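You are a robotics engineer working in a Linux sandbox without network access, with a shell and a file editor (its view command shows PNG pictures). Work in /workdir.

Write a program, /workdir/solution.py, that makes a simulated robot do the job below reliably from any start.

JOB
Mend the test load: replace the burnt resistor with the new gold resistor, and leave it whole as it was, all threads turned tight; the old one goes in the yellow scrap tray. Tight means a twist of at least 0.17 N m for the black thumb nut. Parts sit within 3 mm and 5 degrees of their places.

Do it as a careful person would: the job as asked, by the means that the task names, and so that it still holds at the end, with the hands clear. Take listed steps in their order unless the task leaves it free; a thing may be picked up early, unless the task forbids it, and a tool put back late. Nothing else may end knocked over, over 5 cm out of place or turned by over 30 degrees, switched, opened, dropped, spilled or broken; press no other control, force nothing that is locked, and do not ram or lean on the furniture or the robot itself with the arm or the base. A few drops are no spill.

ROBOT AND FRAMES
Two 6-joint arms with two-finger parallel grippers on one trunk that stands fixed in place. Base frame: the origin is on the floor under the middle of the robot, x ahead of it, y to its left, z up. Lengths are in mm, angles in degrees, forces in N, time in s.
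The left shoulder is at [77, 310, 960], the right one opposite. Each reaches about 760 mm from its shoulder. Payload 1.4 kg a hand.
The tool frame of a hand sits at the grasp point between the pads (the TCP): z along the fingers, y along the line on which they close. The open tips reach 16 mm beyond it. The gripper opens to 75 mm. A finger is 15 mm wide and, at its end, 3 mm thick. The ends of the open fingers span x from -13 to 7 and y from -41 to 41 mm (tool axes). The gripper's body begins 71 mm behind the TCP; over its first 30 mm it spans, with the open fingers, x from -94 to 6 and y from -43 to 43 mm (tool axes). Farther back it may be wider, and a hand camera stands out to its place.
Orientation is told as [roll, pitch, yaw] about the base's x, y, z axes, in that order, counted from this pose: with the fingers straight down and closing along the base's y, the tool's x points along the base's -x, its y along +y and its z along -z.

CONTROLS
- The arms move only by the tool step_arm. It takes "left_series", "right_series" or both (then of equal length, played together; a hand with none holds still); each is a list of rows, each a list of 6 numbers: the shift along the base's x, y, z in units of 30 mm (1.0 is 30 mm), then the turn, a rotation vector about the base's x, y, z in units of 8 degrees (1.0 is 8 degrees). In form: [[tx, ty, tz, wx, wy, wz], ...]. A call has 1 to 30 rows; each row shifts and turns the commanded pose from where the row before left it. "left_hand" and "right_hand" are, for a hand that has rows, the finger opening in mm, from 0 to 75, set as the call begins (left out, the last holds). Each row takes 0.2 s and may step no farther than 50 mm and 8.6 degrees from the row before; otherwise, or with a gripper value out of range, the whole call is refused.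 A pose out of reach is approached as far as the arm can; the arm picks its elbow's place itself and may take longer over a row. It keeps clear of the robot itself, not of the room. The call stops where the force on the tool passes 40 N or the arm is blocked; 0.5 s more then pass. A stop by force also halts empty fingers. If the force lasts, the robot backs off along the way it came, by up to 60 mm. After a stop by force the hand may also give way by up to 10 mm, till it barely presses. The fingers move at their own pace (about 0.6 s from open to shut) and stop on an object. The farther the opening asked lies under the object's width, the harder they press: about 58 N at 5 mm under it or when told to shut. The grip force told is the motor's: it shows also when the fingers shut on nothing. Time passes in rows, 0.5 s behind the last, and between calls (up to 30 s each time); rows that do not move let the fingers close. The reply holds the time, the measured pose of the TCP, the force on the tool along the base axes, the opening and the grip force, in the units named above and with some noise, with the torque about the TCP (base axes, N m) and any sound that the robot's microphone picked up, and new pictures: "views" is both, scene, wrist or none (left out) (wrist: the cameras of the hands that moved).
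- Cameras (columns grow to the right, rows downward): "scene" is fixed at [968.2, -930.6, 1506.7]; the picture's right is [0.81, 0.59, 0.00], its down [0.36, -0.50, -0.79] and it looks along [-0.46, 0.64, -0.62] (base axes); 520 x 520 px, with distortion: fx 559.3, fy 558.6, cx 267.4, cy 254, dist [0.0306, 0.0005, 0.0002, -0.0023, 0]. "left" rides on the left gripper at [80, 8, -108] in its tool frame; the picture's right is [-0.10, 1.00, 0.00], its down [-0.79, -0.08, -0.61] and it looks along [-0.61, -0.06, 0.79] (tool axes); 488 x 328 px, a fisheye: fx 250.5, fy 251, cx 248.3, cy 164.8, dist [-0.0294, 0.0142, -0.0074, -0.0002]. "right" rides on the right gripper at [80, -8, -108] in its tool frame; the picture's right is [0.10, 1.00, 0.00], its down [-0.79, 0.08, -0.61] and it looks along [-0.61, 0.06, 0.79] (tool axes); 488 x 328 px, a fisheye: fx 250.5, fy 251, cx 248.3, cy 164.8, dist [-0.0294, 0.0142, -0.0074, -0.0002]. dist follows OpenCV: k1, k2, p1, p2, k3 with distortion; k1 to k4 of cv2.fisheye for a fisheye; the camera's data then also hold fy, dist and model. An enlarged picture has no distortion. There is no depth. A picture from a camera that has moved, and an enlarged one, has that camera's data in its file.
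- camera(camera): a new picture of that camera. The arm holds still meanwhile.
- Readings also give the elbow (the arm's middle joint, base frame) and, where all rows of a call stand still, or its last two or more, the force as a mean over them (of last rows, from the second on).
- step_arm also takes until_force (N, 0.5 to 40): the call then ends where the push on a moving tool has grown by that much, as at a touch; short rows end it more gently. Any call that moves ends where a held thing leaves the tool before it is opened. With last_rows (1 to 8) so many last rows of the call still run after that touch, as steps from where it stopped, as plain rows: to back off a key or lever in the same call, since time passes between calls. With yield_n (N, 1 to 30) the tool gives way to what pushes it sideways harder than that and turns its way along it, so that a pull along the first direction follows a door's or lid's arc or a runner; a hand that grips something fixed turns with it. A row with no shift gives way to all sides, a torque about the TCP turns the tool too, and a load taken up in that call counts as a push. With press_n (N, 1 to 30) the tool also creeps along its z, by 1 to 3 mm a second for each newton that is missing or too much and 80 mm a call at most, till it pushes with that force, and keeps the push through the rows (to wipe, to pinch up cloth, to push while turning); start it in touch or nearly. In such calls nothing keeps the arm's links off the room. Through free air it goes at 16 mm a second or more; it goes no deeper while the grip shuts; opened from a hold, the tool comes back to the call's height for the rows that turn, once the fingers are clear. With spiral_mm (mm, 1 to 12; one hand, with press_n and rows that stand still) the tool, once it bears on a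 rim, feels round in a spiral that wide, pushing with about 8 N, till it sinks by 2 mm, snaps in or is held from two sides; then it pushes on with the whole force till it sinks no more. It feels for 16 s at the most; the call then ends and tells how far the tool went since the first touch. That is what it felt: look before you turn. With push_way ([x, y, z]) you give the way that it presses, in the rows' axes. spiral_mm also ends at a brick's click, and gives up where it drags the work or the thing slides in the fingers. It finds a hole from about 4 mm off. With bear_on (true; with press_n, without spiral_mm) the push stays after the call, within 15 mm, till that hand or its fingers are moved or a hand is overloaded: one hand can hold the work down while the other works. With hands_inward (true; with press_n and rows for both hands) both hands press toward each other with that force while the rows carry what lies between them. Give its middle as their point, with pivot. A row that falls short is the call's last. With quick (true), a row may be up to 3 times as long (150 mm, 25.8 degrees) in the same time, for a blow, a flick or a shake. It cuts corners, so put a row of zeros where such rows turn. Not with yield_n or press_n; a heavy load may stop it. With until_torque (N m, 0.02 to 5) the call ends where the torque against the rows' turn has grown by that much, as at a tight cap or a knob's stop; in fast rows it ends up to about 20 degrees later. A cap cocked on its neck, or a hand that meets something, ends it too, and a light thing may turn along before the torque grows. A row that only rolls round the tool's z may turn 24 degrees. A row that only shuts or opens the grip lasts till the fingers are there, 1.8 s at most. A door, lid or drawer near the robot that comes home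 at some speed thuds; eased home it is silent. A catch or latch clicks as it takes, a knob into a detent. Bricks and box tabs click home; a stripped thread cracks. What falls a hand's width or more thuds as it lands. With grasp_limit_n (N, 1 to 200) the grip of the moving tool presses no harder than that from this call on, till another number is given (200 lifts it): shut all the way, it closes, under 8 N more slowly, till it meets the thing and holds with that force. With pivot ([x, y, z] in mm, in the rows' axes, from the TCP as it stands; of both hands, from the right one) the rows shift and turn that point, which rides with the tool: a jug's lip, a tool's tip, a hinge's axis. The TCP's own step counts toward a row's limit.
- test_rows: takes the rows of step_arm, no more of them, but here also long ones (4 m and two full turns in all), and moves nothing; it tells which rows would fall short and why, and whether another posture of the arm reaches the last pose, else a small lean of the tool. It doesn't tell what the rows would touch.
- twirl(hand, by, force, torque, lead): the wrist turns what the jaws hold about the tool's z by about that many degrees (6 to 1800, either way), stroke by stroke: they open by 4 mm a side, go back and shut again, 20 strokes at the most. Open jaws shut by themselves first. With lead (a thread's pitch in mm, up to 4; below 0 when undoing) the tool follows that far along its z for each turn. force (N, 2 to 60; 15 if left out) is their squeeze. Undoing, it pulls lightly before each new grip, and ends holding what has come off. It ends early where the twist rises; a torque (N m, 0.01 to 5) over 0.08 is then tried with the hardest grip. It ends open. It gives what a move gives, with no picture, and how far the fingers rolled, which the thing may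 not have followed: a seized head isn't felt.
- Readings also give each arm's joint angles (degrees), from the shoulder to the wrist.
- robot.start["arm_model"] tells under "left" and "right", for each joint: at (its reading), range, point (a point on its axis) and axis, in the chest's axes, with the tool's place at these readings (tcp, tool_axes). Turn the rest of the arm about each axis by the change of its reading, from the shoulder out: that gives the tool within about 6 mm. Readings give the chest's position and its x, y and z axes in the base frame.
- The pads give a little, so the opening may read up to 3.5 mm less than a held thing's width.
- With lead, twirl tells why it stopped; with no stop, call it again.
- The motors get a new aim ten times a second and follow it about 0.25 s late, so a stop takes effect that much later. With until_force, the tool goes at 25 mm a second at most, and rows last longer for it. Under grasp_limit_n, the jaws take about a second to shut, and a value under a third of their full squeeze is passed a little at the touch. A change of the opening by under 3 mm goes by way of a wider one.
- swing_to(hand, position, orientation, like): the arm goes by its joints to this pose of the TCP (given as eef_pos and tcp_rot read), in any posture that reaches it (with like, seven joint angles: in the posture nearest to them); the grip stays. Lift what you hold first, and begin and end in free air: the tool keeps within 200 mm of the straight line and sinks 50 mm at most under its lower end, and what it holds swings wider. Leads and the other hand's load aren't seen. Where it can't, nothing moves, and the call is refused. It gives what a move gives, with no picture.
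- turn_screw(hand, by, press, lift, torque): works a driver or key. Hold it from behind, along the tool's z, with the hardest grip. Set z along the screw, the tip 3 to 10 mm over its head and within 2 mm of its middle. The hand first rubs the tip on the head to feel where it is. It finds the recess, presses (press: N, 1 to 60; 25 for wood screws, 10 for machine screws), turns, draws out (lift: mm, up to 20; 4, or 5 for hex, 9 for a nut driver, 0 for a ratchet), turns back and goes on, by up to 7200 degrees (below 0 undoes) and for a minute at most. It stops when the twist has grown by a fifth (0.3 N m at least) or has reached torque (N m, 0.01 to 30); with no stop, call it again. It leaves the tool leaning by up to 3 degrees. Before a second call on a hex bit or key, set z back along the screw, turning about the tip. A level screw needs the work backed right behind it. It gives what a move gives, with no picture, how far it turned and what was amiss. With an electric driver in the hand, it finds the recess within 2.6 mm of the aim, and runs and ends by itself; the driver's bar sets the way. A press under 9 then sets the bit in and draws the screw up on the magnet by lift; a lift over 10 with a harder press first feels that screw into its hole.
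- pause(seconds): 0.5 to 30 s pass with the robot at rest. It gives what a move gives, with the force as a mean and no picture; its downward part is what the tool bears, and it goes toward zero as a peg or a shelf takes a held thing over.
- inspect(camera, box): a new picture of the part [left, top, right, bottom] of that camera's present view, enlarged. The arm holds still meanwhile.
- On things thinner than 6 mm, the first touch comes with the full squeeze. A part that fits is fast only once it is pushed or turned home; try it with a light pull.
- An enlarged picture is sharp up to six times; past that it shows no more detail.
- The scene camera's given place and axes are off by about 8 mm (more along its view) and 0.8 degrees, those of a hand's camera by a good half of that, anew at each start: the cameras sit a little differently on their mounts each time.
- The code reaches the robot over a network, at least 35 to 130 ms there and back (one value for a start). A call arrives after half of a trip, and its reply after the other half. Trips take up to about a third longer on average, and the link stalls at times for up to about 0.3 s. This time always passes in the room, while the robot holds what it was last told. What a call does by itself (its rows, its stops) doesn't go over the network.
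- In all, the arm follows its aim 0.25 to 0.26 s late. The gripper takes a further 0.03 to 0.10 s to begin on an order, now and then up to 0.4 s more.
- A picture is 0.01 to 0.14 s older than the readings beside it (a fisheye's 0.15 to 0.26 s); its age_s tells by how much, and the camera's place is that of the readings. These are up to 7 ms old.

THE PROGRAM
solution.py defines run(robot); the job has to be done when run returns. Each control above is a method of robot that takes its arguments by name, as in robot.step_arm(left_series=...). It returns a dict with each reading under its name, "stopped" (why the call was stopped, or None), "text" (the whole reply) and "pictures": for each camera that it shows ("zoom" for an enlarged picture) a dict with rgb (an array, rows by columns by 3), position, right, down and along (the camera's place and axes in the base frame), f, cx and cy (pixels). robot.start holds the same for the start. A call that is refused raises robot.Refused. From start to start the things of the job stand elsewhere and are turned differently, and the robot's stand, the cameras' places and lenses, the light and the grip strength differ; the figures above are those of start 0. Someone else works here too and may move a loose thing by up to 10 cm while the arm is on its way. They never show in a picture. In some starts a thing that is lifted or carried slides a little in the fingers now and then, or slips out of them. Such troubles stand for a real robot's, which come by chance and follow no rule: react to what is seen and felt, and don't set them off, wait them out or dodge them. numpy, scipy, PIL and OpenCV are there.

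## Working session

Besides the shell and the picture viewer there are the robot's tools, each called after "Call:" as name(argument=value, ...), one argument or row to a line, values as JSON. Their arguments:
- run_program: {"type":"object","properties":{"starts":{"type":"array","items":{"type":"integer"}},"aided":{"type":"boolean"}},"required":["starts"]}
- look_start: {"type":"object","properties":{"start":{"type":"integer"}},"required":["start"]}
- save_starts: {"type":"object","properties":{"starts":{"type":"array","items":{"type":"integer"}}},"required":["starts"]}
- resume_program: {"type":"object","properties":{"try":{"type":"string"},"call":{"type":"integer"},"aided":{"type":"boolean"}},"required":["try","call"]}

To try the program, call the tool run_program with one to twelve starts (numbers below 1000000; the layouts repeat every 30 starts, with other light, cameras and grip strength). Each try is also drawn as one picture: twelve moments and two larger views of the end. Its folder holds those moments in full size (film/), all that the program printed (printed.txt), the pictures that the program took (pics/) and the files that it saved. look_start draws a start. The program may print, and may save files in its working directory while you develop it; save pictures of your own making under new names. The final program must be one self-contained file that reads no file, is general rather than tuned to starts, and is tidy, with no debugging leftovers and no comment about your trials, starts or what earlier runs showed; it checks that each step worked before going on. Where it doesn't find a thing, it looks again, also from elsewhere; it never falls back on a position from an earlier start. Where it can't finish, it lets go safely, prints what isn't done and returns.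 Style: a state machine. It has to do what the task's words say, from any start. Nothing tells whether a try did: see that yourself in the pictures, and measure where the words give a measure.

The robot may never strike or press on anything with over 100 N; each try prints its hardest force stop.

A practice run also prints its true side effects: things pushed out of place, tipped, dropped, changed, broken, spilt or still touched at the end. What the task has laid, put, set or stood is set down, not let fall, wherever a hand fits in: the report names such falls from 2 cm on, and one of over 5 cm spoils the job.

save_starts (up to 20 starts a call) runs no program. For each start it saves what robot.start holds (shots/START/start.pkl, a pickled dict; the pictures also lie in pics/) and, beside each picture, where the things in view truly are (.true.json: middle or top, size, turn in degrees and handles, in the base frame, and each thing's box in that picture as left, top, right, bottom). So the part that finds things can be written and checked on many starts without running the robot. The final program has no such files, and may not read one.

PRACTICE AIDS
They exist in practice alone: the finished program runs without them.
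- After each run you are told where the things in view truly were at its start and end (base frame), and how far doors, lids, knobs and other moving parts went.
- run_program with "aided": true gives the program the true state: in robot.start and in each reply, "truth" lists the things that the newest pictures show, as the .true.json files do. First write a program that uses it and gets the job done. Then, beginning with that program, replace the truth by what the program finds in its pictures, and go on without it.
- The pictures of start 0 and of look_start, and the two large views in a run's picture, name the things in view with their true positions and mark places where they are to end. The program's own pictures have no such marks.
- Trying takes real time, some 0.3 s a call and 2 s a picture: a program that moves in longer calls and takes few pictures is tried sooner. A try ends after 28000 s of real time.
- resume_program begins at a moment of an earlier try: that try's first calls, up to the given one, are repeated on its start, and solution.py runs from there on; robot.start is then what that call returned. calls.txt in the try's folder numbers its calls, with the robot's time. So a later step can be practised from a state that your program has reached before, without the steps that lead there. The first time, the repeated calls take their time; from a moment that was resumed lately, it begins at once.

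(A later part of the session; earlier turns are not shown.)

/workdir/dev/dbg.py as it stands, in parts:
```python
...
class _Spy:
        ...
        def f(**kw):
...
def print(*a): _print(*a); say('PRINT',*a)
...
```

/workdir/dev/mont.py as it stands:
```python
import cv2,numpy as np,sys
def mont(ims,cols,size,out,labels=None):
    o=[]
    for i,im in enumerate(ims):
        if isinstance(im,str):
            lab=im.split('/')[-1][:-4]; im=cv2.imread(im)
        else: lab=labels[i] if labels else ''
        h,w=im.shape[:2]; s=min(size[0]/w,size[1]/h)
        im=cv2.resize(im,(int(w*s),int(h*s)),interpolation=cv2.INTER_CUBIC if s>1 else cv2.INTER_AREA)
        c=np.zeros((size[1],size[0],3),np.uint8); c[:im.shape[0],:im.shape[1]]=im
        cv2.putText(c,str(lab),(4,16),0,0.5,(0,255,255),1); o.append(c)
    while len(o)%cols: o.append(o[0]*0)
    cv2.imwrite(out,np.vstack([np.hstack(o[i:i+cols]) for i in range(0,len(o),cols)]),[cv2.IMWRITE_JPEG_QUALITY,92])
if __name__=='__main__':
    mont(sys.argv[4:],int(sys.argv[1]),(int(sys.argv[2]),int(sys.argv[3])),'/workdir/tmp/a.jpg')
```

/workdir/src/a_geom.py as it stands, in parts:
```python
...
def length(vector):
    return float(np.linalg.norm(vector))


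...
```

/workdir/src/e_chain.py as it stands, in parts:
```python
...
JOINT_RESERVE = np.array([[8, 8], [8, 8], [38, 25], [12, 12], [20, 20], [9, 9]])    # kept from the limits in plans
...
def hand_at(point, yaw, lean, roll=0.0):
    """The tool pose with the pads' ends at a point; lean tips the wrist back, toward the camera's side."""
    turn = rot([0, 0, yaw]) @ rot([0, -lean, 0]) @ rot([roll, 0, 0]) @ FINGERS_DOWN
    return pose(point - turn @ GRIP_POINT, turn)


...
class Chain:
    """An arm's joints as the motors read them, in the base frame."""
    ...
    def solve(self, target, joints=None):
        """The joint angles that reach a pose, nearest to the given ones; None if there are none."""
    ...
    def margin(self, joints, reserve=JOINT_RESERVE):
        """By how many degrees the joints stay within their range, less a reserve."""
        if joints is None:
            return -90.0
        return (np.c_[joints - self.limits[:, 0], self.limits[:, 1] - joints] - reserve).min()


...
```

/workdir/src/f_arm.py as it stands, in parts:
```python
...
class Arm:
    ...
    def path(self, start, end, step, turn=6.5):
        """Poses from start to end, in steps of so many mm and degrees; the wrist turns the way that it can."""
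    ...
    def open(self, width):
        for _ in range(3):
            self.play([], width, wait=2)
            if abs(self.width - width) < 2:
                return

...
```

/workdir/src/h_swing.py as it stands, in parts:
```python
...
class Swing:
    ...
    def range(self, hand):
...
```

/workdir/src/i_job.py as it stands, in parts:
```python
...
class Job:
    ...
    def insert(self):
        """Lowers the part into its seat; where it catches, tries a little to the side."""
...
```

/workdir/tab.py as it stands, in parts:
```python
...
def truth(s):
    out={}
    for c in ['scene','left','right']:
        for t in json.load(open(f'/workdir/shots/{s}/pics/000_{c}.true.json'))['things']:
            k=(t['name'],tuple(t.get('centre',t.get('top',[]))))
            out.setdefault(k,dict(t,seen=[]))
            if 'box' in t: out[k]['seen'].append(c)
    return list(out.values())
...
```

```bash
cd /workdir; cat src/i_job.py
```

```text
# ------------------------------------------------------------------ the job

Step = namedtuple("Step", "words state part", defaults=[None])

CASE_LOOKOUTS = ((330, 130), (330, -20), (420, 60), (260, 250), (260, -100))    # in the base frame
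NUDGES = ((0, 0), (1.2, 0), (-1.2, 0), (0, 1), (0, -1), (2.4, 0), (-2.4, 0))
FIRM_GRIP, LIGHT_GRIP = 40, 10
TIGHT = 0.3
TRIES = 7


class Job:
    """The state machine. Each state is a method that returns the next; each step of the agenda names its first."""

    def __init__(self, robot):
        self.robot, self.arm = robot, Arm(robot, "left")
        self.bench = bench = Bench(self.arm)
        self.agenda = [Step("move the right hand out of the way", self.make_room),
                       Step("find the case", self.find_case),
                       Step("calibrate hand and camera", self.calibrate),
                       Step("find the scrap tray and the new resistor", self.survey),
                       *(Step(f"take off the {part.name}", self.take_out, part) for part in (*bench.nuts, bench.cover)),
                       Step("find the burnt resistor", self.find_burnt),
                       Step("take out the heat sink", self.take_out, bench.sink),
                       Step("read the labels", self.read_labels),
                       Step("put the burnt resistor in the scrap tray", self.scrap, bench.burnt),
                       *(Step(f"fit the {part.name}", self.put_in, part)
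                         for part in (bench.spare, bench.sink, bench.cover, *bench.nuts)),
                       Step("take the hand clear", self.withdraw)]
        self.tries = 0
        self.goals = self.goal = self.way = self.swing = None

    @property
    def part(self):
        return self.agenda[0].part

    @property
    def hover(self):
        """The height over their hold at which the fingers are clear of the part."""
        return self.part.shape.corners[:, 2].max() - self.way.grip.tips + 6

    def run(self):
        state = self.begin
        while state:
            try:
                state = state()
            except (Setback, self.robot.Refused) as setback:
                print(f"Could not {self.agenda[0].words}: {setback}")
                self.tries += 1
                state = self.recover if self.tries <= TRIES else self.give_up

    def begin(self):
        """Starts the present step, or starts it anew."""
        self.tries += 1 / 4
        return self.agenda[0].state if self.tries <= TRIES else self.give_up

    def finish(self):
        del self.agenda[0]
        self.tries, self.swing = 0, None
        return self.begin if self.agenda else None

    # ---- getting ready

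    def make_room(self):
        right = Arm(self.robot, "right")
        if right.point[1] > -200:
            right.go(pose([230, -300, right.tool[2, 3]], FINGERS_DOWN))
        return self.finish

    def find_case(self):
        """Finds the red cover and sets the work frame by it."""
        arm, calibration = self.arm, self.arm.calibration
        height = apply(self.arm.chain.tool, GRIP_POINT)[2]
        spots = [np.array([x, y, height]) for x, y in CASE_LOOKOUTS]
        for _ in range(2 * len(spots)):
            if not spots:
                break
            spot = spots.pop(0)
            arm.go(arm.over(spot, -arm.bearing(spot)), opening=0)
            view = arm.look()
            red = is_red(*cv2.GaussianBlur(view.image, (0, 0), .8).transpose(2, 0, 1)[:3])
            for patch in patches(cv2.morphologyEx(red.astype(np.uint8), cv2.MORPH_CLOSE, None))[:1]:
                middle, size, yaw = outline_of(view.on_plane(patch[:, ::-1], view.eye[2] - 300), COVER)
                scale = np.ptp(COVER.corners[:, 1]) / max(size[1], 1)
                guess = flat(*(view.eye + (np.r_[middle, view.eye[2] - 300] - view.eye) * scale), yaw)
                fit = view.fit(COVER, guess, [20, 20, 30, 6, 6, 6], reach=12)
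                fit = view.fit(COVER, fit.pose, [20, 20, 30, 6, 6, 6], search=10, reach=3)
                if fit.support > .75 and fit.count > 220:
                    calibration.origin = inverse(flat(*(fit.pose[:3, 3] - COVER_SEAT * UP), heading(fit.pose)))
                    calibration.learn(calibration.place(view), fit._replace(pose=calibration.origin @ fit.pose),
                                      self.bench.cover.seat)
                    return self.finish
                if len(patch) > 400 and .5 < scale < 2 and length(guess[:2, 3] - [70, 0] - spot[:2]) > 60:
                    spots.insert(0, np.r_[guess[:2, 3] - [70, 0], height])
        raise Setback("no red cover is to be seen")

    def calibrate(self):
        """Looks at the case from several sides, and at the fingertips against the bare board."""
        arm, calibration = self.arm, self.arm.calibration
        for point, turn in (((-20, 40, 170), 15), ((-10, 60, 135), -45), ((-30, -20, 135), 40)):
            arm.go(arm.over(np.array(point, float), turn), opening=60)
            self.bench.sight_case(16)
        tips = fingertip_shape(60)
        for point in ((-50, 160, 70), (-50, 200, 70), (-10, 150, 70), (-10, 200, 70)):
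            arm.go(raised(arm.tool, max(120 - arm.point[2], 0)), *(raised(arm.over(np.array(point, float)), h) for h in (50, 0)))
            view = arm.look_at(apply(arm.tool, tips.corners), 20)
            view.camera, view.tool, view.hand = calibration.nominal_mount, np.eye(4), Shape([])
            fit = best(view.fit(tips, pose(depth * unit(GRIP_POINT - view.eye)), [8, 8, 8, .4, .4, .4], search=14)
                       for depth in range(-18, 19, 6))
            if fit.support > .7:
                calibration.camera_shift = GRIP_POINT - apply(fit.pose, GRIP_POINT)
                calibration.update()
                arm.go(raised(arm.tool, 60), arm.over(np.array([-40.0, 40, 135])))
                self.bench.sight_case(12)
                return self.finish
        raise Setback("the fingertips do not show clearly")

    def survey(self):
        for part, lookout in ((self.bench.tray, (-20, -130)), (self.bench.spare, (-40, 120))):
            self.bench.find(part, lookout)
        return self.finish

    def find_burnt(self):
        self.bench.look_down_on((-10, 0), 130, square=True)
        self.bench.read_sockets()
        return self.finish

    def read_labels(self):
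        self.bench.look_down_on((10, 0), 110, square=True)
        self.bench.read_label()
        return self.finish

    # ---- what is to be done with a part

    def take_out(self):
        part, bench = self.part, self.bench
        bench.locate(part)
        if bench.is_aside(part):
            return self.finish
        self.goals = bench.parking(part)
        return self.unscrew if part.shape is NUT and part.seated else self.plan_hold

    def scrap(self):
        part, bench = self.part, self.bench
        bench.locate(part)
        if not part.seated:
            bench.locate(bench.tray)
            if bench.is_in_tray(part):
                return self.finish
        self.goals = bench.tray_places()
        return self.plan_hold

    def put_in(self):
        part, bench = self.part, self.bench
        bench.locate(part)
        if part.seated and (part is not bench.spare or self.arm.sounds[-1:] == ["snap"]):
            return self.run_down if part.shape is NUT else self.finish
        turns = range(0, 360, 15) if part.shape is NUT else [0]
        self.goals = [Goal(0, part.seat @ flat(0, 0, 0, turn)) for turn in turns]
        ways = [way for way in bench.ways_to_hold(part)
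                if way.grip.width == part.grips[0].width and hand_angles(inverse(way.hold))[1] > 0]
        self.way, _ = bench.choose(part, ways, self.goals)
        if self.way:
            return self.approach
        self.goals = bench.parking(part)
        return self.plan_hold

    # ---- picking and placing

    def plan_hold(self):
        self.way, _ = self.bench.choose(self.part, self.bench.ways_to_hold(self.part), self.goals)
        if not self.way:
            raise Setback(f"there is no way to take hold of the {self.part.name}")
        return self.approach

    def approach(self):
        """Brings the open fingers over the part, and looks whether it still lies as planned."""
        part, bench = self.part, self.bench
        planned = part.place
        for height in (50, self.hover):
            tool = raised(part.place @ inverse(self.way.hold), height)
            if height == 50:
                bench.travel(tool, self.way.grip.opening)
            else:
                self.arm.go(raised(tool, 6), step=12)
                self.arm.settle(tool, 3)
            if part.seated:
                bench.sight_case()
            else:
                bench.see(part, 8)
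            if part.shape is NUT:
                part.place = pose(part.place[:3, 3], planned[:3, :3]) if tilt(part.place) < 1 else part.place
            if max(misfit(part.shape, planned, part.place)) > 10:
                return self.begin
        return self.grasp

    def grasp(self):
        part, arm = self.part, self.arm
        arm.settle(raised(part.place @ inverse(self.way.hold), self.hover))
        if not arm.feel(-self.hover, 7, 3):
            raise Setback("the fingers met something")
        arm.shut(FIRM_GRIP)
        part.hold = inverse(arm.tool) @ part.place
        self.check_hold()
        return self.lift

    def lift(self):
        """Draws the part straight up, without forcing it."""
        part, arm = self.part, self.arm
        if not arm.feel((part.entry if part.seated else 0) + 8, 4, 12 if part.shape is BURNT else 7):
            raise Setback(f"the {part.name} does not come up")
        part.seated = False
        arm.go(raised(arm.tool, 12), step=6)
        return self.carry

    def check_hold(self):
        if abs(self.arm.width - self.way.grip.width) > 4:
            raise Setback(f"the fingers do not hold the {self.part.name}")

    def carry(self):
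        part, bench = self.part, self.bench
        self.check_hold()
        if part is bench.burnt:
            bench.locate(bench.tray)
            self.goals = bench.tray_places()
        else:
            with suppress(Setback):
                bench.see(part)
        ways = [self.way._replace(hold=part.hold)]
        _, self.goal = bench.choose(part, ways, self.goals)
        if self.goal is None:
            _, self.goal = bench.choose(part, ways, bench.parking(part))
        if self.goal is None:
            raise Setback(f"there is no place to put the {part.name}")
        to_seat = part.seat is not None and length((self.goal - part.seat)[:3, 3]) < 1
        if to_seat and part.shape is NUT:
            return self.start_thread
        bench.travel(raised(self.goal, part.entry + 20 if to_seat else 30) @ inverse(part.hold))
        self.check_hold()
        return self.insert if to_seat else self.set_down

    def set_down(self):
        """Lowers the part till it rests."""
        part, bench, arm = self.part, self.bench, self.arm
        if part is bench.burnt:
            before = bench.tray.place
            bench.see(bench.tray, 8)
            self.goal = bench.tray.place @ inverse(before) @ self.goal
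        else:
            with suppress(Setback):
                bench.see(part)
        tool = self.goal @ inverse(part.hold)
        arm.go(raised(tool, 25), step=8)
        if not arm.feel(tool[2, 3] + 7 - arm.tool[2, 3], 9, 4.5):
            raise Setback("something lies in the way")
        if arm.feel(-21, 2.5, 2.5):
            raise Setback("there is no ground under the part")
        return self.let_go

    def align(self, target):
        """Brings the held part to a pose over the case, looking at both."""
        part, bench = self.part, self.bench
        for attempt in range(7):
            self.check_hold()
            bench.sight_case()
            bench.see(part)
            if part.shape is NUT:
                target = pose(target[:3, 3], rot([0, 0, heading(part.place)]))
            sideways, upward = misfit(part.shape, part.place, target)
            if attempt and sideways < .45 + .15 * attempt and upward < 2:
                return
            self.arm.settle(raised(target, 2 * (upward > 8)) @ inverse(part.hold), .5)
        raise Setback(f"the {part.name} does not come into line")

    def insert(self):
        """Lowers the part into its seat; where it catches, tries a little to the side."""
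        part, arm = self.part, self.arm
        for nudge in NUDGES:
            self.align(pose([*nudge, part.entry + 4]) @ self.goal)
            above = arm.tool
            arm.feel(-part.entry - 20, 2.5, 3)
            if self.bench.where(part)[2, 3] - self.goal[2, 3] < 2.5:
                return self.press_home if part is self.bench.spare else self.let_go
            arm.relax()
            arm.feel(above[2, 3] - arm.tool[2, 3], 4, 7)
        raise Setback(f"the {part.name} does not go in")

    def press_home(self):
        """Presses the resistor down till its socket is heard to snap."""
        for _ in range(6):
            if self.arm.sounds[-1:] == ["snap"]:
                return self.let_go
            self.arm.feel(-1.4, 2, 2)
        raise Setback("the resistor does not snap in")

    def let_go(self):
        part, arm = self.part, self.arm
        arm.relax()
        part.place, part.hold = self.bench.where(part), None
        arm.open(self.way.grip.opening)
        arm.go(raised(arm.tool, 30), step=10)
        return self.begin

    # ---- the nuts

    def unscrew(self):
        """Turns the nut, stroke by stroke, till it lifts off."""
        nut, arm = self.part, self.arm
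        self.swing = swing = Swing(self.bench, nut)
        ends = swing.low, swing.high
        swing.measure(*ends, nut.place[2, 3] - NUT_SEAT + 6, swing.grip.opening)
        rise = swing.rise_seen()
        arm.go(swing.at(swing.low, rise), step=4)
        strokes = int((THREAD_LENGTH - rise + .3) / THREAD_PITCH * 360 / np.ptp(ends)) + 1
        for count in range(1, strokes + 5):
            rise = swing.stroke(*ends, rise, FIRM_GRIP if count == 1 else 16)
            if count >= strokes:
                hold = inverse(arm.tool) @ nut.place
                if arm.feel(8, 2, 3.5):
                    self.way, nut.hold, nut.seated = Way(0, swing.grip, hold), hold, False
                    arm.shut(FIRM_GRIP)
                    arm.go(raised(arm.tool, 12), step=6)
                    return self.carry
                arm.play([swing.at(swing.high, rise)])
            swing.back(*ends, rise)
            if count % 4 == 1:
                swing.sight(swing.low)
                arm.play([swing.at(swing.low, rise)])
        raise Setback("the nut does not come off")

    def start_thread(self):
        """Sets the nut on its stud, gives it a first turn and tries it with a light pull."""
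        nut, arm, bench = self.part, self.arm, self.bench
        self.swing = swing = Swing(bench, nut, [round(hand_angles(inverse(nut.hold))[1])])
        centred, top = swing.hand, THREAD_LENGTH + 6
        bench.travel(swing.at(swing.high, top + 14))
        bench.sight_stud(nut)
        swing.measure(swing.high, swing.low, top + 5)
        for nudge in NUDGES:
            self.align(pose([*nudge, top]) @ nut.seat)
            swing.sight(swing.high)
            swing.hand = inverse(flat(*(nut.seat[:3, 3] + top * UP), swing.high)) @ raised(arm.tool, top + NUT_SEAT - nut.place[2, 3])
            arm.feel(-top, 1.5, 2)
            rise = THREAD_LENGTH - 2
            arm.play(swing.arc(swing.high, swing.low, (rise, rise - .5), 8))
            arm.relax()
            if not arm.feel(7, 1.8, 3):
                arm.relax()
                nut.hold, nut.seated, nut.place = None, True, raised(nut.seat, THREAD_LENGTH - .5)
                arm.open(swing.grip.opening)
                swing.hand = centred
                arm.go(swing.at(swing.high, THREAD_LENGTH))
                return self.run_down
            arm.go(swing.at(swing.high, top + 2))
        raise Setback("the thread does not take")

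    def run_down(self):
        """Turns the nut down with a grip so light that it slips when the nut is seated."""
        nut, arm = self.part, self.arm
        if not self.swing:
            self.swing = Swing(self.bench, nut)
            self.swing.measure(self.swing.high, self.swing.low, nut.place[2, 3] - NUT_SEAT + 6, self.swing.grip.opening)
        swing = self.swing
        ends = swing.high, swing.low
        for _ in range(12):
            rise = swing.rise_seen()
            swing.sight(swing.high)
            arm.go(swing.at(swing.high, rise), step=4)
            if rise < .7:
                return self.tighten
            for _ in range(np.clip(int(rise / THREAD_PITCH * 360 / np.ptp(ends)), 1, 5)):
                rise = swing.stroke(*ends, rise, LIGHT_GRIP)
                swing.back(*ends, rise)
        raise Setback("the nut does not go down")

    def tighten(self):
        """Turns the nut on in small steps till the twist is well over what is asked."""
        arm, swing = self.arm, self.swing
        for _ in range(4):
            arm.shut(FIRM_GRIP)
            for yaw in np.arange(swing.high, swing.low, -4)[1:]:
                arm.play([swing.at(yaw, 0)])
                if swing.twist() > TIGHT:
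                    arm.relax()
                    arm.open(swing.grip.opening)
                    arm.go(raised(arm.tool, 40), step=10)
                    return self.finish
            swing.back(swing.high, swing.low, 0)
        raise Setback("the nut does not get tight")

    # ---- ends and setbacks

    def withdraw(self):
        self.bench.look_down_on((-20, 0), 190)
        print("The test load is mended.")
        return self.finish

    def recover(self):
        """Goes on with a part that is still held and free; else lets go, backs off and starts the step anew."""
        part, arm = self.part, self.arm
        arm.relax()
        self.swing = None
        if part and part.hold is not None:
            if abs(arm.width - self.way.grip.width) <= 4 and arm.feel(part.entry + 8, 4, 7):
                part.seated = False
                return self.carry
            arm.relax()
            part.place, part.hold = self.bench.where(part), None
        if arm.squeeze > 3:
            arm.open(min(arm.width + 14, 75))
        arm.go(raised(arm.tool, np.clip(130 - arm.point[2], 0, 50)), step=10)
        return self.begin

    def give_up(self):
        """Sets down what is held, takes the hand clear and tells what is left undone."""
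        part, arm = self.part, self.arm
        if part and part.hold is not None:
            with suppress(Setback, self.robot.Refused):
                _, goal = self.bench.choose(part, [self.way._replace(hold=part.hold)], self.bench.parking(part))
                if goal is not None:
                    self.bench.travel(raised(goal, 15) @ inverse(part.hold))
            with suppress(Setback, self.robot.Refused):
                arm.feel(-arm.point[2], 3, 3)
        for move in (arm.relax, lambda: arm.open(min(arm.width + 14, 75)), lambda: arm.go(raised(arm.tool, 60), step=10)):
            with suppress(Setback, self.robot.Refused):
                move()
        print("Not done: " + "; ".join(step.words for step in self.agenda))


def run(robot):
    Job(robot).run()
```

```bash
cd /workdir; cat dev/dbg.py dev/mock.py dev/extra.py dev/mk.sh dev/lib.py dev/sh.py
```

```text
# ---- dev-only logging
import pickle as _pk, time as _tm, os as _os, sys as _sys, glob as _glob, json as _json
DBG={'views':[],'calls':[],'fits':[]}
_G=globals(); CAP=1500
class _Spy:
    def __init__(s,r): s._r=r; s.n=0
    def __getattr__(s,k):
        a=getattr(s._r,k)
        if not callable(a) or k=='Refused': return a
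        def f(**kw):
            if DBG.get('clock',0)>CAP or _os.path.exists('/workdir/tmp/ABORT') or _os.path.exists('ABORT'): raise RuntimeError('aborted')
            r=a(**kw); s.n+=1
            if 'truth' in r: DBG['truth']=r['truth']
            DBG['n']=s.n; DBG['clock']=r.get('clock',DBG.get('clock'))
            DBG['calls'].append((k,kw,{a:b for a,b in r.items() if a not in('pictures','text')}))
            if r.get('stopped'): say('STOP',r['stopped'][:250])
            if r.get('heard'): say('SOUND',r['heard'],'|',[l for l in r['text'].split('\n') if 'heard' in l or 'sound' in l])
            return r
        return f
_log=open('log.txt','w')
def say(*a):
    np.set_printoptions(precision=2,suppress=True,linewidth=200)
    _print(f"[{DBG.get('n',0)} {DBG.get('clock',0)}]",*[round(float(x),2) if isinstance(x,(float,np.floating)) else x for x in a],file=_log,flush=True)
_print=print
def print(*a): _print(*a); say('PRINT',*a)
_view=Arm.view
def _v(self,picture):
    v=_view(self,picture); v.n=DBG.get('n',0)
    DBG['views'].append(dict(n=v.n,joints=v.joints,width=self.width,camera=v.camera,tool=v.tool,truth=DBG.get('truth')))
    return v
Arm.view=_v
def _name(shape):
    if len(shape.solids)>8: return 'case%d'%len(shape.solids)
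    return next((n for n,s in _G.items() if s is shape and n.isupper()),'tips')
_fit=View.fit
def _f(self,shape,guess,spread,others=(),*a,**k):
    r=_fit(self,shape,guess,spread,others,*a,**k); name=_name(shape)
    DBG['fits'].append((getattr(self,'n',0),name,guess,r.pose,r.support,r.count,self.camera.copy(),spread,[(_name(s),p) for s,p in others],a,k))
    say('  fit',name,r.pose[:3,3],rotvec(r.pose),'d',difference(guess,r.pose)[:3],'sup',r.support,r.count)
    return r
View.fit=_f
_drive=Arm.drive
def _p(self,plan,opening=None,**k):
    _drive(self,plan,opening,**k); f=_sys._getframe(1); who=[]
    while f and len(who)<2:
        if f.f_code.co_name!='play': who.append(f.f_code.co_name)
        f=f.f_back
    say('  ','.'.join(who[::-1]),'at',self.point.round(1),hand_angles(self.tool).round(),'err',difference(self.calibration.tool(self.aim),self.tool).round(1),'F',self.force,'M',self.moment,'w',self.width,self.squeeze)
Arm.drive=_p
def nuts_true(): return [(t['centre'],t.get('yaw'),t.get('tilt')) for t in DBG.get('truth') or [] if 'nut' in t['name']]
_tw=Swing.twist
def _t(self):
    r=_tw(self); say('   twist %.3f'%r,nuts_true()); return r
Swing.twist=_t
def _consts(): return {n:o for n,o in _G.items() if isinstance(o,(type,Shape)) and not n.startswith('_') or n.startswith('is_')}
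class _P(_pk.Pickler):
    def persistent_id(s,o):
        if isinstance(o,_Spy): return 'robot'
        if isinstance(o,np.ndarray) and o.shape==(328,488,4): return 'image'
        return s.ids.get(id(o))
class _U(_pk.Unpickler):
    def persistent_load(s,k): return s.robot if k=='robot' else np.zeros((328,488,4),np.float32) if k=='image' else _G[k]
STATES=[n for n,f in vars(Job).items() if callable(f) and n not in('__init__','run','align','check_hold','hover') and f.__code__.co_argcount==1]
def _wrap(n):
    f=getattr(Job,n)
    def g(self):
        say('STATE',n,'|',self.agenda[0].words,'tries',self.tries)
        _os.makedirs('ckpt',exist_ok=True)
        with open('ckpt/%04d_%s.pkl'%(DBG.get('n',0),n),'wb') as o:
            p=_P(o); p.ids={id(v):k for k,v in _consts().items()}; p.dump(self)
        if n=='finish': _pk.dump(DBG,open('dbg.pkl','wb')); say('TRUTH',[(t['name'][:9],t['centre'],t.get('yaw'),t.get('tilt')) for t in DBG.get('truth') or [] if 'centre' in t and any(w in t['name'] for w in('nut','resistor','sink','cover','case','kit board','tray'))])
        if _os.path.exists('/workdir/tmp/ABORT') or _os.path.exists('ABORT'): raise RuntimeError('aborted')
        return f(self)
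    g.__name__=n; setattr(Job,n,g)
START=int(_os.getcwd().split('start')[-1].split('_')[0]) if 'start' in _os.getcwd() else -1
if _os.path.exists('/workdir/dev/extra.py'): exec(open('/workdir/dev/extra.py').read())
for _n in STATES: _wrap(_n)
def run(robot):
    spy=_Spy(robot)
    try:
        if robot.start.get('clock',0)>0:
            path=open('/workdir/dev/resume.txt').read().strip(); u=_U(open(path,'rb')); u.robot=spy; job=u.load()
            n,state=_os.path.basename(path)[:-4].split('_',1); spy.n=DBG['n']=int(n)
            first=[getattr(job,state)]; begin=job.begin
            job.begin=lambda: (delattr(job,'begin'),first[0])[1]
            job.run()
        else: Job(spy).run()
    except Exception:
        import traceback; t=traceback.format_exc(); say(t); print('CRASH',t[-300:])
    finally: _pk.dump(DBG,open('dbg.pkl','wb'))
"""kinematic mock with oracle fits: checks logic, reach and clearances"""
import sys; sys.path.insert(0,'/workdir/dev')
from lib import *
import lib, tab, traceback
rng=np.random.default_rng(0)
class Ob:
    def __init__(s,name,shape,place,col): s.name,s.shape,s.place,s.col=name,shape,place,np.array(col,float); s.fixed=None; s.turns=0
class Mock:
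    class Refused(Exception): pass
    def __init__(s,n,verbose=False):
        s.start=pickle.load(open(f'/workdir/shots/{n}/start.pkl','rb')); T=tab.truth(n); s.verbose=verbose
        c=np.array([t for t in T if t['name']=='red vented cover'][0]['centre']); s.W=W=flat(c[0],c[1],800)
        g=[t for t in T if t['name']=='gold resistor' and t['centre'][2]!=826][0]; y=[t for t in T if t['name']=='yellow scrap tray']
        R=rot([0,0,g['yaw']+90])
        if g['tilt']>45: R=R@rot([90*(1 if n%4 else -1),0,0])
        elif g['tilt']:
            out=np.array([-1,0,0]) if g['centre'][0]-c[0]<-60 else np.array([1,0,0]) if g['centre'][0]-c[0]>60 else np.array([0,1,0])
            R=rot(np.cross(UP,out)*g['tilt'])@R
        G,K=(220,170,40),(30,30,30)
        s.obs=[Ob('nutL',NUT,W@flat(0,72,55),K),Ob('nutR',NUT,W@flat(0,-72,55),K),Ob('cover',COVER,W@flat(0,0,52),(210,70,60)),Ob('sink',SINK,W@flat(0,0,36),K),
               Ob('burnt',BURNT,W@flat(0,0,16),(60,48,35)),Ob('spare',RESISTOR,pose(np.array(g['centre'])-10*R[:,2],R),G),
               Ob('tray',Shape(TRAY.solids+[Prism(rectangle(0,0,120,90),0,4)]),flat(*y[0]['centre'][:2],808,y[0]['yaw']+90) if y else W@flat(0,-175,8),(230,200,30))]
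        s.O={o.name:o for o in s.obs}
        for k in('nutL','nutR'): s.O[k].fixed='thread'
        s.O['burnt'].fixed='snap'
        s.static=[Ob('case',case_shape(()),W,(150,150,155)),Ob('board',BOARD,W,(80,170,165))]+[Ob('gold',RESISTOR,W@flat(0,y,16),G) for y in(-42,42)]
        s.ch={k:Chain(s.start,k) for k in('left','right')}; s.cmd={k:s.ch[k].tool.copy() for k in s.ch}; s.tool=dict(s.cmd); s.q={k:s.ch[k].zero.copy() for k in s.ch}
        s.mount=inverse(s.ch['left'].tool)@camera_pose(s.start['pictures']['left']); s.w=75.; s.heard=None; s.held=None; s.t=0; s.n=0; s.pics=0; s.mz=0; s.bad=set(); s.mingap=(99,'')
        s.lens=View(s.start['pictures']['left'],0)
    def reply(s,**k):
        s.n+=1; r=dict(stopped=None,text='',clock=s.t,heard=s.heard,**k); s.heard=None
        for a in s.ch:
            T=s.tool[a]; y,l,ro=hand_angles(T); q=np.zeros(7); q[MOVING_JOINTS]=s.q[a]
            r.update({a+'_eef_pos':T[:3,3],a+'_tcp_rot':[ro,-l,y],a+'_joint angles':q,a+'_width':s.w,a+'_grip_force':20*(s.held is not None),a+'_wrist_force':[0,0,0],a+'_moment':[0,0,s.mz]})
        return r
    def support(s,o,P):
        L=inverse(s.W)@P; x,y=L[:2,3]
        if abs(x)<3 and o.name.startswith('nut') and abs(abs(y)-72)<3: return 861
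        if abs(x)<3 and abs(y)<3: return 800+{'cover':52,'sink':36,'spare':16,'burnt':16}[o.name]
        if (abs((inverse(s.O['tray'].place)@P)[:2,3])<[57,42]).all(): return s.O['tray'].place[2,3]+4
        return 808 if abs(x+10)<85 and abs(y)<235 else 800
    def step_arm(s,left_series=None,right_series=None,left_hand=None,quick=False,grasp_limit_n=None):
        a='left' if left_series else 'right'; rows=np.array(left_series or right_series)*np.repeat([30,8],3)
        assert len(rows)<=30
        for r in rows:
            if length(r[:3])>50*(3 if quick else 1) or length(r[3:])>8.6*(3 if quick else 1): raise Exception(f'row too long {r}')
        if left_hand is not None:
            if left_hand>0 and s.held:
                o=s.held; s.held=None
                if not o.fixed:
                    p=Part('',o.shape,0,0); p.place=o.place; up=resting(p)[:3,2]; m=apply(o.place,o.shape.corners.mean(0)); ax=np.cross(up,UP)
                    if length(ax)>1e-6: o.place=about(m,unit(ax)*np.degrees(np.arcsin(length(ax))))@o.place
                    fall=apply(o.place,o.shape.corners)[:,2].min()-s.support(o,o.place); o.place=raised(o.place,-fall)
                    if fall>3: s.bad.add(f'fall {o.name} {fall:.0f}')
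            if left_hand>0 or not s.held: s.w=left_hand
            if left_hand==0 and not s.held:
                T=s.tool['left']; g=apply(T,GRIP_POINT); o=min(s.obs[:6],key=lambda o:o.shape.gaps(apply(inverse(o.place),[g]))[0])
                if o.shape.gaps(apply(inverse(o.place),[g]))[0]<0:
                    s.held=o; s.rel=inverse(T)@o.place; s.w=np.ptp(apply(s.rel,o.shape.solids[-1].corners)[:,1])
        for r in rows:
            s.t+=.2; old=s.tool[a]; s.cmd[a]=moved(s.cmd[a],r); qc=s.ch[a].solve(s.cmd[a],s.q[a]); T=s.ch[a].place(np.clip(s.q[a],qc-JOINT_DRAG*.9,qc+JOINT_DRAG*.9)); o=s.held if a=='left' else None
            if o:
                P=T@s.rel
                if o.fixed=='thread':
                    d=wrap(heading(T)-heading(old)); s.mz=0
                    o.turns+=d/360
                    if o.turns<0: s.mz=min(-o.turns*360*.03,.5); o.turns=max(o.turns,-.1)
                    z=855+np.clip(o.turns,0,6); side=length(P[:2,3]-o.place[:2,3])
                    if side>2.5: s.bad.add(f'nut pushed {side:.0f}')
                    o.place=flat(*o.place[:2,3],z)
                    if o.turns>6: o.fixed=None
                    else: T=raised(T,z-P[2,3])
                elif o.fixed=='snap':
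                    if P[2,3]-816>3: o.fixed=None; s.heard='pop'
                    else: T=raised(T,816-P[2,3])
                if not o.fixed:
                    d=s.support(o,P)-apply(P,o.shape.corners)[:,2].min()
                    if d>0 and (d<25 and not(o.name=='spare' and s.support(o,P)==808 and tilt(P)>8 and tilt(P)<18)): T=raised(T,d)
                    o.place=T@s.rel
                    if o.name.startswith('nut') and s.support(o,P)==861 and d>-.1 and wrap(heading(T)-heading(old))<-2: o.fixed='thread'; o.turns=6
                    if o.name=='spare' and s.support(o,P)==816 and d>2: o.fixed='snap'; s.heard='snap'
            q=s.ch[a].solve(T,s.q[a]); assert q is not None
            if (q<s.ch[a].limits[:,0]).any() or (q>s.ch[a].limits[:,1]).any(): s.bad.add('limit '+a)
            s.q[a]=q; s.tool[a]=T
            if a=='left':
                pts=apply(T,hand_probes(round(s.w))); pts=pts[pts[:,2]<900]
                if len(pts):
                    for b in s.obs+s.static:
                        if b is s.held: continue
                        g=b.shape.gaps(apply(inverse(b.place),pts)).min()
                        if g<s.mingap[0]: s.mingap=(round(g,1),b.name,s.n)
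                    if pts[:,2].min()<800: s.bad.add('table')
        s.t+=.6
        return s.reply()
    def render(s,pic,size):
        C=s.tool['left']@s.mount; pic=dict(pic,position=C[:3,3],right=C[:3,0],down=C[:3,1],along=C[:3,2],rgb=np.zeros((*size,3),np.uint8))
        v=View(pic,s.w); v.camera=C; px=np.stack(np.meshgrid(np.arange(size[1]),np.arange(size[0])),-1).reshape(-1,2)
        G=v.on_plane(px,800); D=G-v.eye; t=np.ones(len(px)); col=np.tile([90.,86,80],(len(px),1))
        for o in s.obs+s.static:
            back=inverse(o.place); e=apply(back,v.eye)
            for so in o.shape.solids:
                u=v.project(apply(o.place,Shape([so]).probes(30))); I=np.flatnonzero(((px>=u.min(0)-3)&(px<=u.max(0)+3)).all(1))
                d=D[I]@back[:3,:3].T; rate=d@so.planes[:,:3].T; out=so.planes[:,:3]@e+so.planes[:,3]; cr=-out/np.where(abs(rate)<1e-9,1e-9,rate)
                en=np.where(rate<0,cr,0).max(1); le=np.where(rate>=0,cr,9).min(1); hit=(en<le)&(en<t[I]); J=I[hit]; t[J]=en[hit]; col[J]=o.col
                if o.shape is RESISTOR:
                    p=e+d[hit]*en[hit,None]; ink=(p[:,2]>19.9)&(abs(p[:,1])<4)&(np.sin(p[:,0]*.6+(p[:,0]/14)**2+p[:,1]*.3)>.3)&(p[:,0]<12); col[J[ink]]*=.3
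        pic['rgb']=col.reshape(*size,3).astype(np.uint8); s.pics+=1; return pic
    def camera(s,camera): return s.reply(pictures={camera:s.render(s.start['pictures']['left'],(328,488))})
    def inspect(s,camera,box):
        l=s.lens; assert box[2]>box[0] and box[3]>box[1] and min(box)>=0
        u=(np.array([[box[0],box[1]],[box[2],box[3]],[box[0],box[3]],[box[2],box[1]]])-l.centre)/l.focal; r=np.hypot(*u.T)[:,None]+1e-9; u=u/r*np.tan(np.minimum(r,1.1))
        f=200/np.ptp(u,axis=0).max(); return s.reply(pictures={'zoom':s.render(dict(f=f,cx=-u[:,0].min()*f,cy=-u[:,1].min()*f),tuple((np.ptp(u,axis=0)*f+1).astype(int)[::-1]))})
def oracle(self,shape,guess,spread,others=(),search=0,turn=0,reach=1.5):
    M=lib.M; info=np.diag([100.]*6)
    if not shape.solids: return Fit(np.eye(4),1.,50,info)
    toV=self.camera@inverse(M.tool['left']@M.mount)
    if shape is STUD: return Fit(guess,.9,20,info)
    if len(shape.solids)>8: cands=[M.W]
    else: cands=[o.place for o in M.obs if o.shape is shape or (shape is BLOCK and o.name=='spare') or (shape is TRAY_OUTLINE and o.name=='tray')]
    out=[]
    for P in cands:
        P=toV@P
        if shape is NUT: alts=[P@flat(0,0,0,heading(guess)-heading(P))]
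        elif shape is BLOCK: alts=[rolled(P,a,b) for a in(0,90,180,270) for b in(0,180)]
        else: alts=[P,P@flat(0,0,0,180)]
        out+=alts
    P=min(out,key=lambda P:length(difference(guess,P)))
    d=difference(guess,P); n=len(self.visible_edges(shape,P,others))
    if length(d[:3])>search+reach+12 or length(d[3:])>30: return Fit(guess,0.,0,info*0)
    return Fit(moved(P,rng.normal(0,1,6)*.05),.9,n,info)
View.fit=oracle
def one(n,verbose):
    M=lib.M=Mock(n); t0=time.time(); job=Job(M); trace=[]
    orig=job.finish
    for name in [k for k,f in vars(Job).items() if callable(f) and k in('approach','carry','let_go','recover','tighten')]:
        def w(f=getattr(job,name),name=name):
            r=f()
            if name=='carry': trace.append(f"{job.part.name[:5]}>{job.goal[:2,3].round().astype(int)}{heading(job.goal):.0f}/{hand_angles(job.goal@inverse(job.part.hold))[:2].round().astype(int)}")
            if name=='tighten': trace.append(f'swing{job.swing.high-job.swing.low:.0f}' if job.swing else '')
            if verbose: print(name,M.n,job.agenda[0].words)
            return r
        setattr(job,name,w)
    try: job.run()
    except Exception: traceback.print_exc()
    L={o.name:inverse(M.W)@o.place for o in M.obs}
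    print(n,'calls',M.n,'pics',M.pics,'t',round(M.t),'cpu',round(time.time()-t0),M.bad,M.mingap,'spare',L['spare'][:3,3].round(1),round(heading(L['spare'])),'nuts',[round(M.O[k].turns,2) for k in('nutL','nutR')]); print('   ',' '.join(trace),flush=True)
if __name__=='__main__':
    for n in sys.argv[1:]:
        if n!='v': one(int(n),'v' in sys.argv)
def _turner(self,nut):
    arm=self.arm
    self.bench.locate(nut)
    swing=Swing(self.bench,nut); swing.measure(swing.low,swing.high,6,swing.grip.opening)
    mid=(swing.low+swing.high)/2; say('RANGE',swing.low,swing.high)
    def turn(by,force,step,limit=9,fast=False,**k):
        a=mid-by/2; say('TURN',by,force,step,limit,fast,k)
        arm.go(swing.at(a,0),step=4); arm.shut(force); arm.look_at(apply(nut.seat,NUT.corners)); swing.twist()
        if fast:
            try: arm.play(swing.arc(a,a+by,(0,0),step),**k)
            except Setback as e: say('stop',e)
            swing.twist(); arm.play([],wait=3); swing.twist()
        else:
            for yaw in np.arange(a,a+by,step*np.sign(by))[1:]:
                arm.play([swing.at(yaw,0)])
                if abs(swing.twist())>limit: break
        arm.look_at(apply(nut.seat,NUT.corners)); swing.twist()
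        arm.relax(); swing.twist(); arm.open(40); arm.look_at(apply(nut.seat,NUT.corners)); swing.twist()
    return turn
def exp_a(self):
    turn=_turner(self,self.bench.nuts[0])
    turn(30,40,2)
    for limit in (.3,.5): turn(-70,40,2,limit); turn(30,40,2)
    turn(-70,40,2,.8); turn(-40,70,2,1.5); turn(40,70,3)
    return self.finish
def exp_b(self):
    turn=_turner(self,self.bench.nuts[1])
    turn(40,40,4)
    for f in (6,10,14,20,28): turn(-60 if f==6 else -24,f,4); turn(-80,f,22,fast=True,quick=True)
    turn(40,60,3)
    return self.finish
def exp_u(self):
    turn=_turner(self,self.bench.nuts[0])
    turn(40,40,4)
    for step,t in ((2,.2),(4,.2),(8,.2),(3,.3)): turn(-80,40,step,fast=True,until_torque=t); turn(40,40,4)
    return self.finish
def exp_c(self):
    arm,bench=self.arm,self.bench; rng=np.random.default_rng(1)
    def true():
        v=arm.look_at(apply(bench.cover.seat,COVER.corners),8); f=v.fit(COVER,bench.cover.seat,[6,6,6,2,2,2],bench.others(bench.cover),4,1,2)
        say('TRUE',apply(bench.cover.seat@inverse(f.pose)@v.tool,GRIP_POINT),'read',arm.point)
    for point,yaw in (((0,0,105),0),((0,-60,105),-90),((0,70,105),40)):
        T=hand_at(np.array(point,float),yaw,22)
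        if not arm.reaches(T): T=hand_at(np.array(point,float),yaw,34)
        say('POSE',point,yaw); arm.go(raised(T,15),opening=50); arm.settle(T); bench.sight_case()
        for k in range(5):
            arm.go(pose(rng.uniform(-25,25,3)*[1,1,0]+[0,0,15])@T); true(); arm.settle(T,.5); true()
        for d in ((1,0),(0,1),(-1,0),(0,-1),(.5,.5)):
            say('SHIFT',d); arm.settle(pose([*d,0])@T,.5); true()
        for k in range(4): arm.feel(-5,2.6,3); true()
        for k in range(2): arm.feel(8,4.1,7); true()
    return self.finish
EXP={2:exp_a,6:exp_b,28:exp_u,10:exp_c,4:exp_c}.get(START)
_init=Job.__init__
def _i(self,robot):
    _init(self,robot); A=self.agenda
    if EXP: self.agenda=A[:3]+[Step('exp',self.exp)]
    else: self.agenda=A[:4]+([A[4],A[-3],A[-1]] if START==14 else [A[5],A[-2],A[-1]])
if EXP: Job.exp=EXP; EXP.__name__='exp'
Job.__init__=_i; CAP=700
#!/bin/sh
cd /workdir; cat src/[a-z]_*.py dev/dbg.py > solution.py; python -c "import ast;ast.parse(open('solution.py').read())"
import glob,json,pickle,os,sys,time
sys.path[:0]=['/workdir/dev','/workdir']
from mont import mont
for f in sorted(glob.glob('/workdir/src/[a-z]_*.py')): exec(compile(open(f).read(),f,'exec'))
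np.set_printoptions(precision=2,suppress=True,linewidth=200)
def loadpic(f):
    f=f[:-4] if f.endswith('.png') else f
    d=json.load(open(f+'.json')); d['rgb']=cv2.imread(f+'.png')[:,:,::-1].copy(); return d
def overlay(v,items,k=1,others=(),gain=1.):
    items=[(*i,others)[:3] for i in items]
    im=cv2.resize(np.clip(255*(v.image[:,:,2::-1]/255)**(1/gain),0,255).astype(np.uint8),None,fx=k,fy=k,interpolation=cv2.INTER_CUBIC)
    for j,(shape,place,others) in enumerate(items):
        rows=shape.edges(apply(inverse(place),v.eye)); P=apply(place,rows[:,:3]); ok=v.sees(P,others)
        for u,o in zip(v.project(P),ok):
            if o: cv2.circle(im,tuple(np.round(((u+.5)*k-.5)*16).astype(int)),12,[(0,255,0),(255,0,255),(255,255,0),(0,128,255)][j%4],-1,cv2.LINE_AA,4)
    return im
def shape_of(n): return case_shape(() if n=='case10' else (-42,42)) if n.startswith('case') else globals().get(n)
class Run:
    def __init__(s,d):
        s.d='/workdir/runs/'+d; s.D=pickle.load(open(s.d+'/dbg.pkl','rb')); s.views={v['n']:v for v in s.D['views']}
        num=lambda f:int(os.path.basename(f).split('_')[0])
        fs=sorted([f for f in glob.glob(s.d+'/pics/*.png') if num(f)>0],key=num); s.files=dict(zip(sorted(s.views)[::-1],fs[::-1]))
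        s.start=int(d.split('start')[1])
    def view(s,n):
        m=s.views[n]; v=View(loadpic(s.files[n]),m['width']); v.joints=m['joints']; v.camera=m['camera']; v.tool=m['tool']; v.truth=m['truth']; v.n=n; return v
    def fits(s,n=None,name=None): return [f for f in s.D['fits'] if (n is None or f[0]==n) and (name is None or f[1]==name)]
    def over(s,n,k=1,gain=1.):
        v=s.view(n); fs=s.fits(n)
        if fs: v.tool=fs[-1][6]@inverse(v.camera)@v.tool; v.camera=fs[-1][6]
        return overlay(v,[(shape_of(f[1]),f[3],[(shape_of(n),p) for n,p in f[8]] if len(f)>8 else ()) for f in fs if shape_of(f[1])],k,gain=gain)
    def calls(s,a,b):
        for i,(k,kw,r) in enumerate(s.D['calls'][a-1:b],a):
            if 'left_eef_pos' in r: print(i,k,len(kw.get('left_series',[])),(np.sum(kw.get('left_series',[[0]*6]),0)*np.repeat([30,8],3)).round(1),r['left_eef_pos'],r['left_tcp_rot'],np.array(r['left_joint angles'])[MOVING_JOINTS].round(0),r['left_wrist_force'],r['left_width'],(r['stopped'] or '')[:40])
import sys; sys.path.insert(0,'/workdir/dev')
from lib import *
R=Run(sys.argv[1]); cols=int(sys.argv[2]); sz=int(sys.argv[3]); gain=float(sys.argv[4])
ns=[int(x) for x in sys.argv[5:]]
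ns=[n for n in ns if n in R.views]
mont([R.over(n,2 if R.view(n).image.shape[0]<400 else 1,gain=gain) for n in ns],cols,(sz,int(sz*.8)),'tmp/a.jpg',ns)
```

```bash
cd /workdir; mkdir -p old/src_ctx7; cp src/* old/src_ctx7/; cp dev/extra.py old/extra_013.py; : > dev/extra.py
cat > dev/an30.py <<'E'
import sys; sys.path.insert(0,'/workdir/dev')
from lib import *
import tab
for n in range(30):
    st=pickle.load(open(f'/workdir/shots/{n}/start.pkl','rb')); T=tab.truth(n)
    ch=Chain(st,'left'); f=ch.points[0]
    c=np.array([t for t in T if t['name']=='red vented cover'][0]['centre'])
    g=[t for t in T if t['name']=='gold resistor' and t['centre'][2]!=826][0]; y=[t for t in T if t['name']=='yellow scrap tray']
    ty=np.array(y[0]['centre']) if y else c+[0,-175,0]
    print(n,'foot',f.round(),'case',c[:2],'dR %.0f'%length((c+[0,-72,0]-f)[:2]),'tray',(ty-c)[:2],y[0]['yaw'] if y else None,'dT %.0f'%length((ty-f)[:2]),'spare',np.array(g['centre'])-[c[0],c[1],800],g['yaw'],g['tilt'],'dS %.0f'%length((np.array(g['centre'])-f)[:2]))
print(ch.limits)
for lean in (22,29,36,43,50):
    for res in (JOINT_RESERVE,JOINT_RESERVE*.5):
        r=[d for d in range(400,800,5) if all(ch.margin(ch.solve(hand_at(np.array([f[0]+d*.7071,f[1]-d*.7071,z]),-45,lean)),res)>=0 for z in (822,867))]
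        print(lean,max(r),end=' | ')
    print()
E
python dev/an30.py
```

```text
0 foot [ 60. 300. 919.] case [460.   0.] dR 546 tray [   0. -175.] -90.0 dT 621 spare [ 85. 171.  16.] -128.0 14 dS 502
1 foot [ 60. 300. 919.] case [410. -50.] dR 548 tray [   0. -175.] -90.0 dT 631 spare [ 85. 187.  15.] -34.0 16 dS 464
2 foot [ 60. 300. 919.] case [410.   0.] dR 511 tray [   0. -175.] -90.0 dT 590 spare [-45. 167.  18.] 99.0 0 dS 333
3 foot [ 60. 300. 919.] case [410. 100.] dR 443 tray [   0. -175.] -90.0 dT 513 spare [-87. 158.  18.] 82.0 0 dS 266
4 foot [ 60. 300. 919.] case [510. 150.] dR 502 tray [   0. -175.] -90.0 dT 555 spare [-80.  27.  18.] 30.0 0 dS 390
5 foot [ 60. 300. 919.] case [510. 100.] dR 526 tray [   0. -175.] -90.0 dT 586 spare [-103.   -2.   16.] 136.0 15 dS 402
6 foot [ 60. 300. 919.] case [460. 150.] dR 457 tray [   0. -175.] -90.0 dT 515 spare [ 48. 209.  18.] -86.0 0 dS 452
7 foot [ 60. 300. 919.] case [410.   0.] dR 511 tray [  46. -155.] 99.0 dT 603 spare [-56. 118.  18.] -108.0 0 dS 346
8 foot [ 60. 300. 919.] case [410. 150.] dR 414 tray [   0. -175.] -90.0 dT 478 spare [-118.  -39.    9.] 177.0 90 dS 299
9 foot [ 60. 300. 919.] case [460.   0.] dR 546 tray [   0. -175.] -90.0 dT 621 spare [ 45. 256.  14.] -130.0 11 dS 447
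10 foot [ 60. 300. 919.] case [360. 100.] dR 405 tray [   0. -175.] None dT 480 spare [-72. 220.  18.] -78.0 0 dS 229
11 foot [ 60. 300. 919.] case [410.   0.] dR 511 tray [   0. -175.] -90.0 dT 590 spare [ 66. 167.  18.] 16.0 0 dS 437
12 foot [ 60. 300. 919.] case [410. 100.] dR 443 tray [   0. -175.] -90.0 dT 513 spare [-28. 169.  18.] -105.0 0 dS 324
13 foot [ 60. 300. 919.] case [460.  50.] dR 513 tray [   9. -171.] -112.0 dT 587 spare [ 20. 192.  18.] -38.0 0 dS 424
14 foot [ 60. 300. 919.] case [360. 100.] dR 405 tray [   0. -175.] None dT 480 spare [-100.   23.   17.] -94.0 16 dS 267
15 foot [ 60. 300. 919.] case [410.   0.] dR 511 tray [   0. -175.] -90.0 dT 590 spare [ 29. 143.  18.] -179.0 0 dS 410
16 foot [ 60. 300. 919.] case [510. 150.] dR 502 tray [   0. -175.] -90.0 dT 555 spare [ 94. -31.  15.] -53.0 11 dS 573
17 foot [ 60. 300. 919.] case [410.   0.] dR 511 tray [   0. -175.] -90.0 dT 590 spare [-88. 103.  18.] -145.0 0 dS 328
18 foot [ 60. 300. 919.] case [510. 100.] dR 526 tray [   0. -175.] -90.0 dT 586 spare [  3. 257.   9.] 142.0 90 dS 457
19 foot [ 60. 300. 919.] case [460.  50.] dR 513 tray [   0. -175.] -90.0 dT 584 spare [ 25. 214.  18.] 19.0 0 dS 426
20 foot [ 60. 300. 919.] case [510. 100.] dR 526 tray [   0. -175.] -90.0 dT 586 spare [-93. 120.  18.] 37.0 0 dS 366
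21 foot [ 60. 300. 919.] case [360. 100.] dR 405 tray [   0. -175.] None dT 480 spare [-46. 210.  18.] -13.0 0 dS 254
22 foot [ 60. 300. 919.] case [410. 150.] dR 415 tray [   0. -175.] -90.0 dT 478 spare [ 23. 145.  18.] 89.0 0 dS 373
23 foot [ 60. 300. 919.] case [410.   0.] dR 511 tray [   0. -175.] -90.0 dT 590 spare [-100.  114.   17.] 109.0 15 dS 311
24 foot [ 60. 300. 919.] case [460.   0.] dR 546 tray [   0. -175.] -90.0 dT 621 spare [ 20. 297.  10.] -91.0 0 dS 420
25 foot [ 60. 300. 919.] case [510. 100.] dR 526 tray [   0. -175.] -90.0 dT 586 spare [-100.  -64.   17.] 72.0 15 dS 439
26 foot [ 60. 300. 919.] case [410. 100.] dR 443 tray [   0. -175.] -90.0 dT 513 spare [-18. 215.  18.] -113.0 0 dS 332
27 foot [ 60. 300. 919.] case [460. 100.] dR 484 tray [   0. -175.] -90.0 dT 548 spare [-33. 132.  18.] 77.0 0 dS 373
28 foot [ 60. 300. 919.] case [460.  50.] dR 514 tray [   0. -175.] -90.0 dT 584 spare [-87. -90.  18.] 178.0 0 dS 462
29 foot [ 60. 300. 919.] case [360. 150.] dR 373 tray [   0. -175.] None dT 442 spare [-48. 134.  18.] 74.0 0 dS 252
[[-148.  173.]
 [ -88.  118.]
 [   2.  175.]
 [ -88.   88.]
 [   2.  178.]
 [-118.  118.]]
22 550 | 22 565 | 
29 585 | 29 595 | 
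36 615 | 36 630 | 
43 645 | 43 660 | 
50 675 | 50 690 | 
```

```bash
cd /workdir; ls runs/013_start5/film runs/012_start6/film | head -40; python - <<'E'
import cv2
im=cv2.imread('/workdir/start0/pics/000_scene.png'); print(im.shape)
E
ls runs/ | head -60; grep -c . runs/013_start5/log.txt
```

```text
runs/012_start6/film:
00_0s.png
01_24s.png
02_69s.png
03_102s.png
04_151s.png
05_188s.png
06_274s.png
07_345s.png
08_474s.png
09_585s.png
10_759s.png
11_813s.png

runs/013_start5/film:
00_0s.png
01_26s.png
02_51s.png
03_80s.png
04_106s.png
05_135s.png
06_176s.png
07_224s.png
08_280s.png
09_374s.png
10_463s.png
11_559s.png
(520, 520, 3)
003_start1
004_start0
005_start2
006_start2
007_start2
008_start2
009_start1
009_start10
009_start13
009_start5
010_start14
010_start28
010_start4
011_start14
011_start28
011_start4
012_start10
012_start14
012_start2
012_start6
013_start10
013_start14
013_start2
013_start28
013_start4
013_start5
013_start6
353
```

```bash
cd /workdir; python - <<'E'
import sys; sys.path.insert(0,'dev')
import cv2,glob
from mont import mont
fs=sorted(glob.glob('runs/012_start6/film/*.png'))
ims=[cv2.imread(f) for f in fs]; print(ims[0].shape)
mont([ims[i] for i in (3,5,6,7,8,9)],3,(520,520),'tmp/a.jpg',[3,5,6,7,8,9])
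E
```

```text
(400, 640, 3)
```

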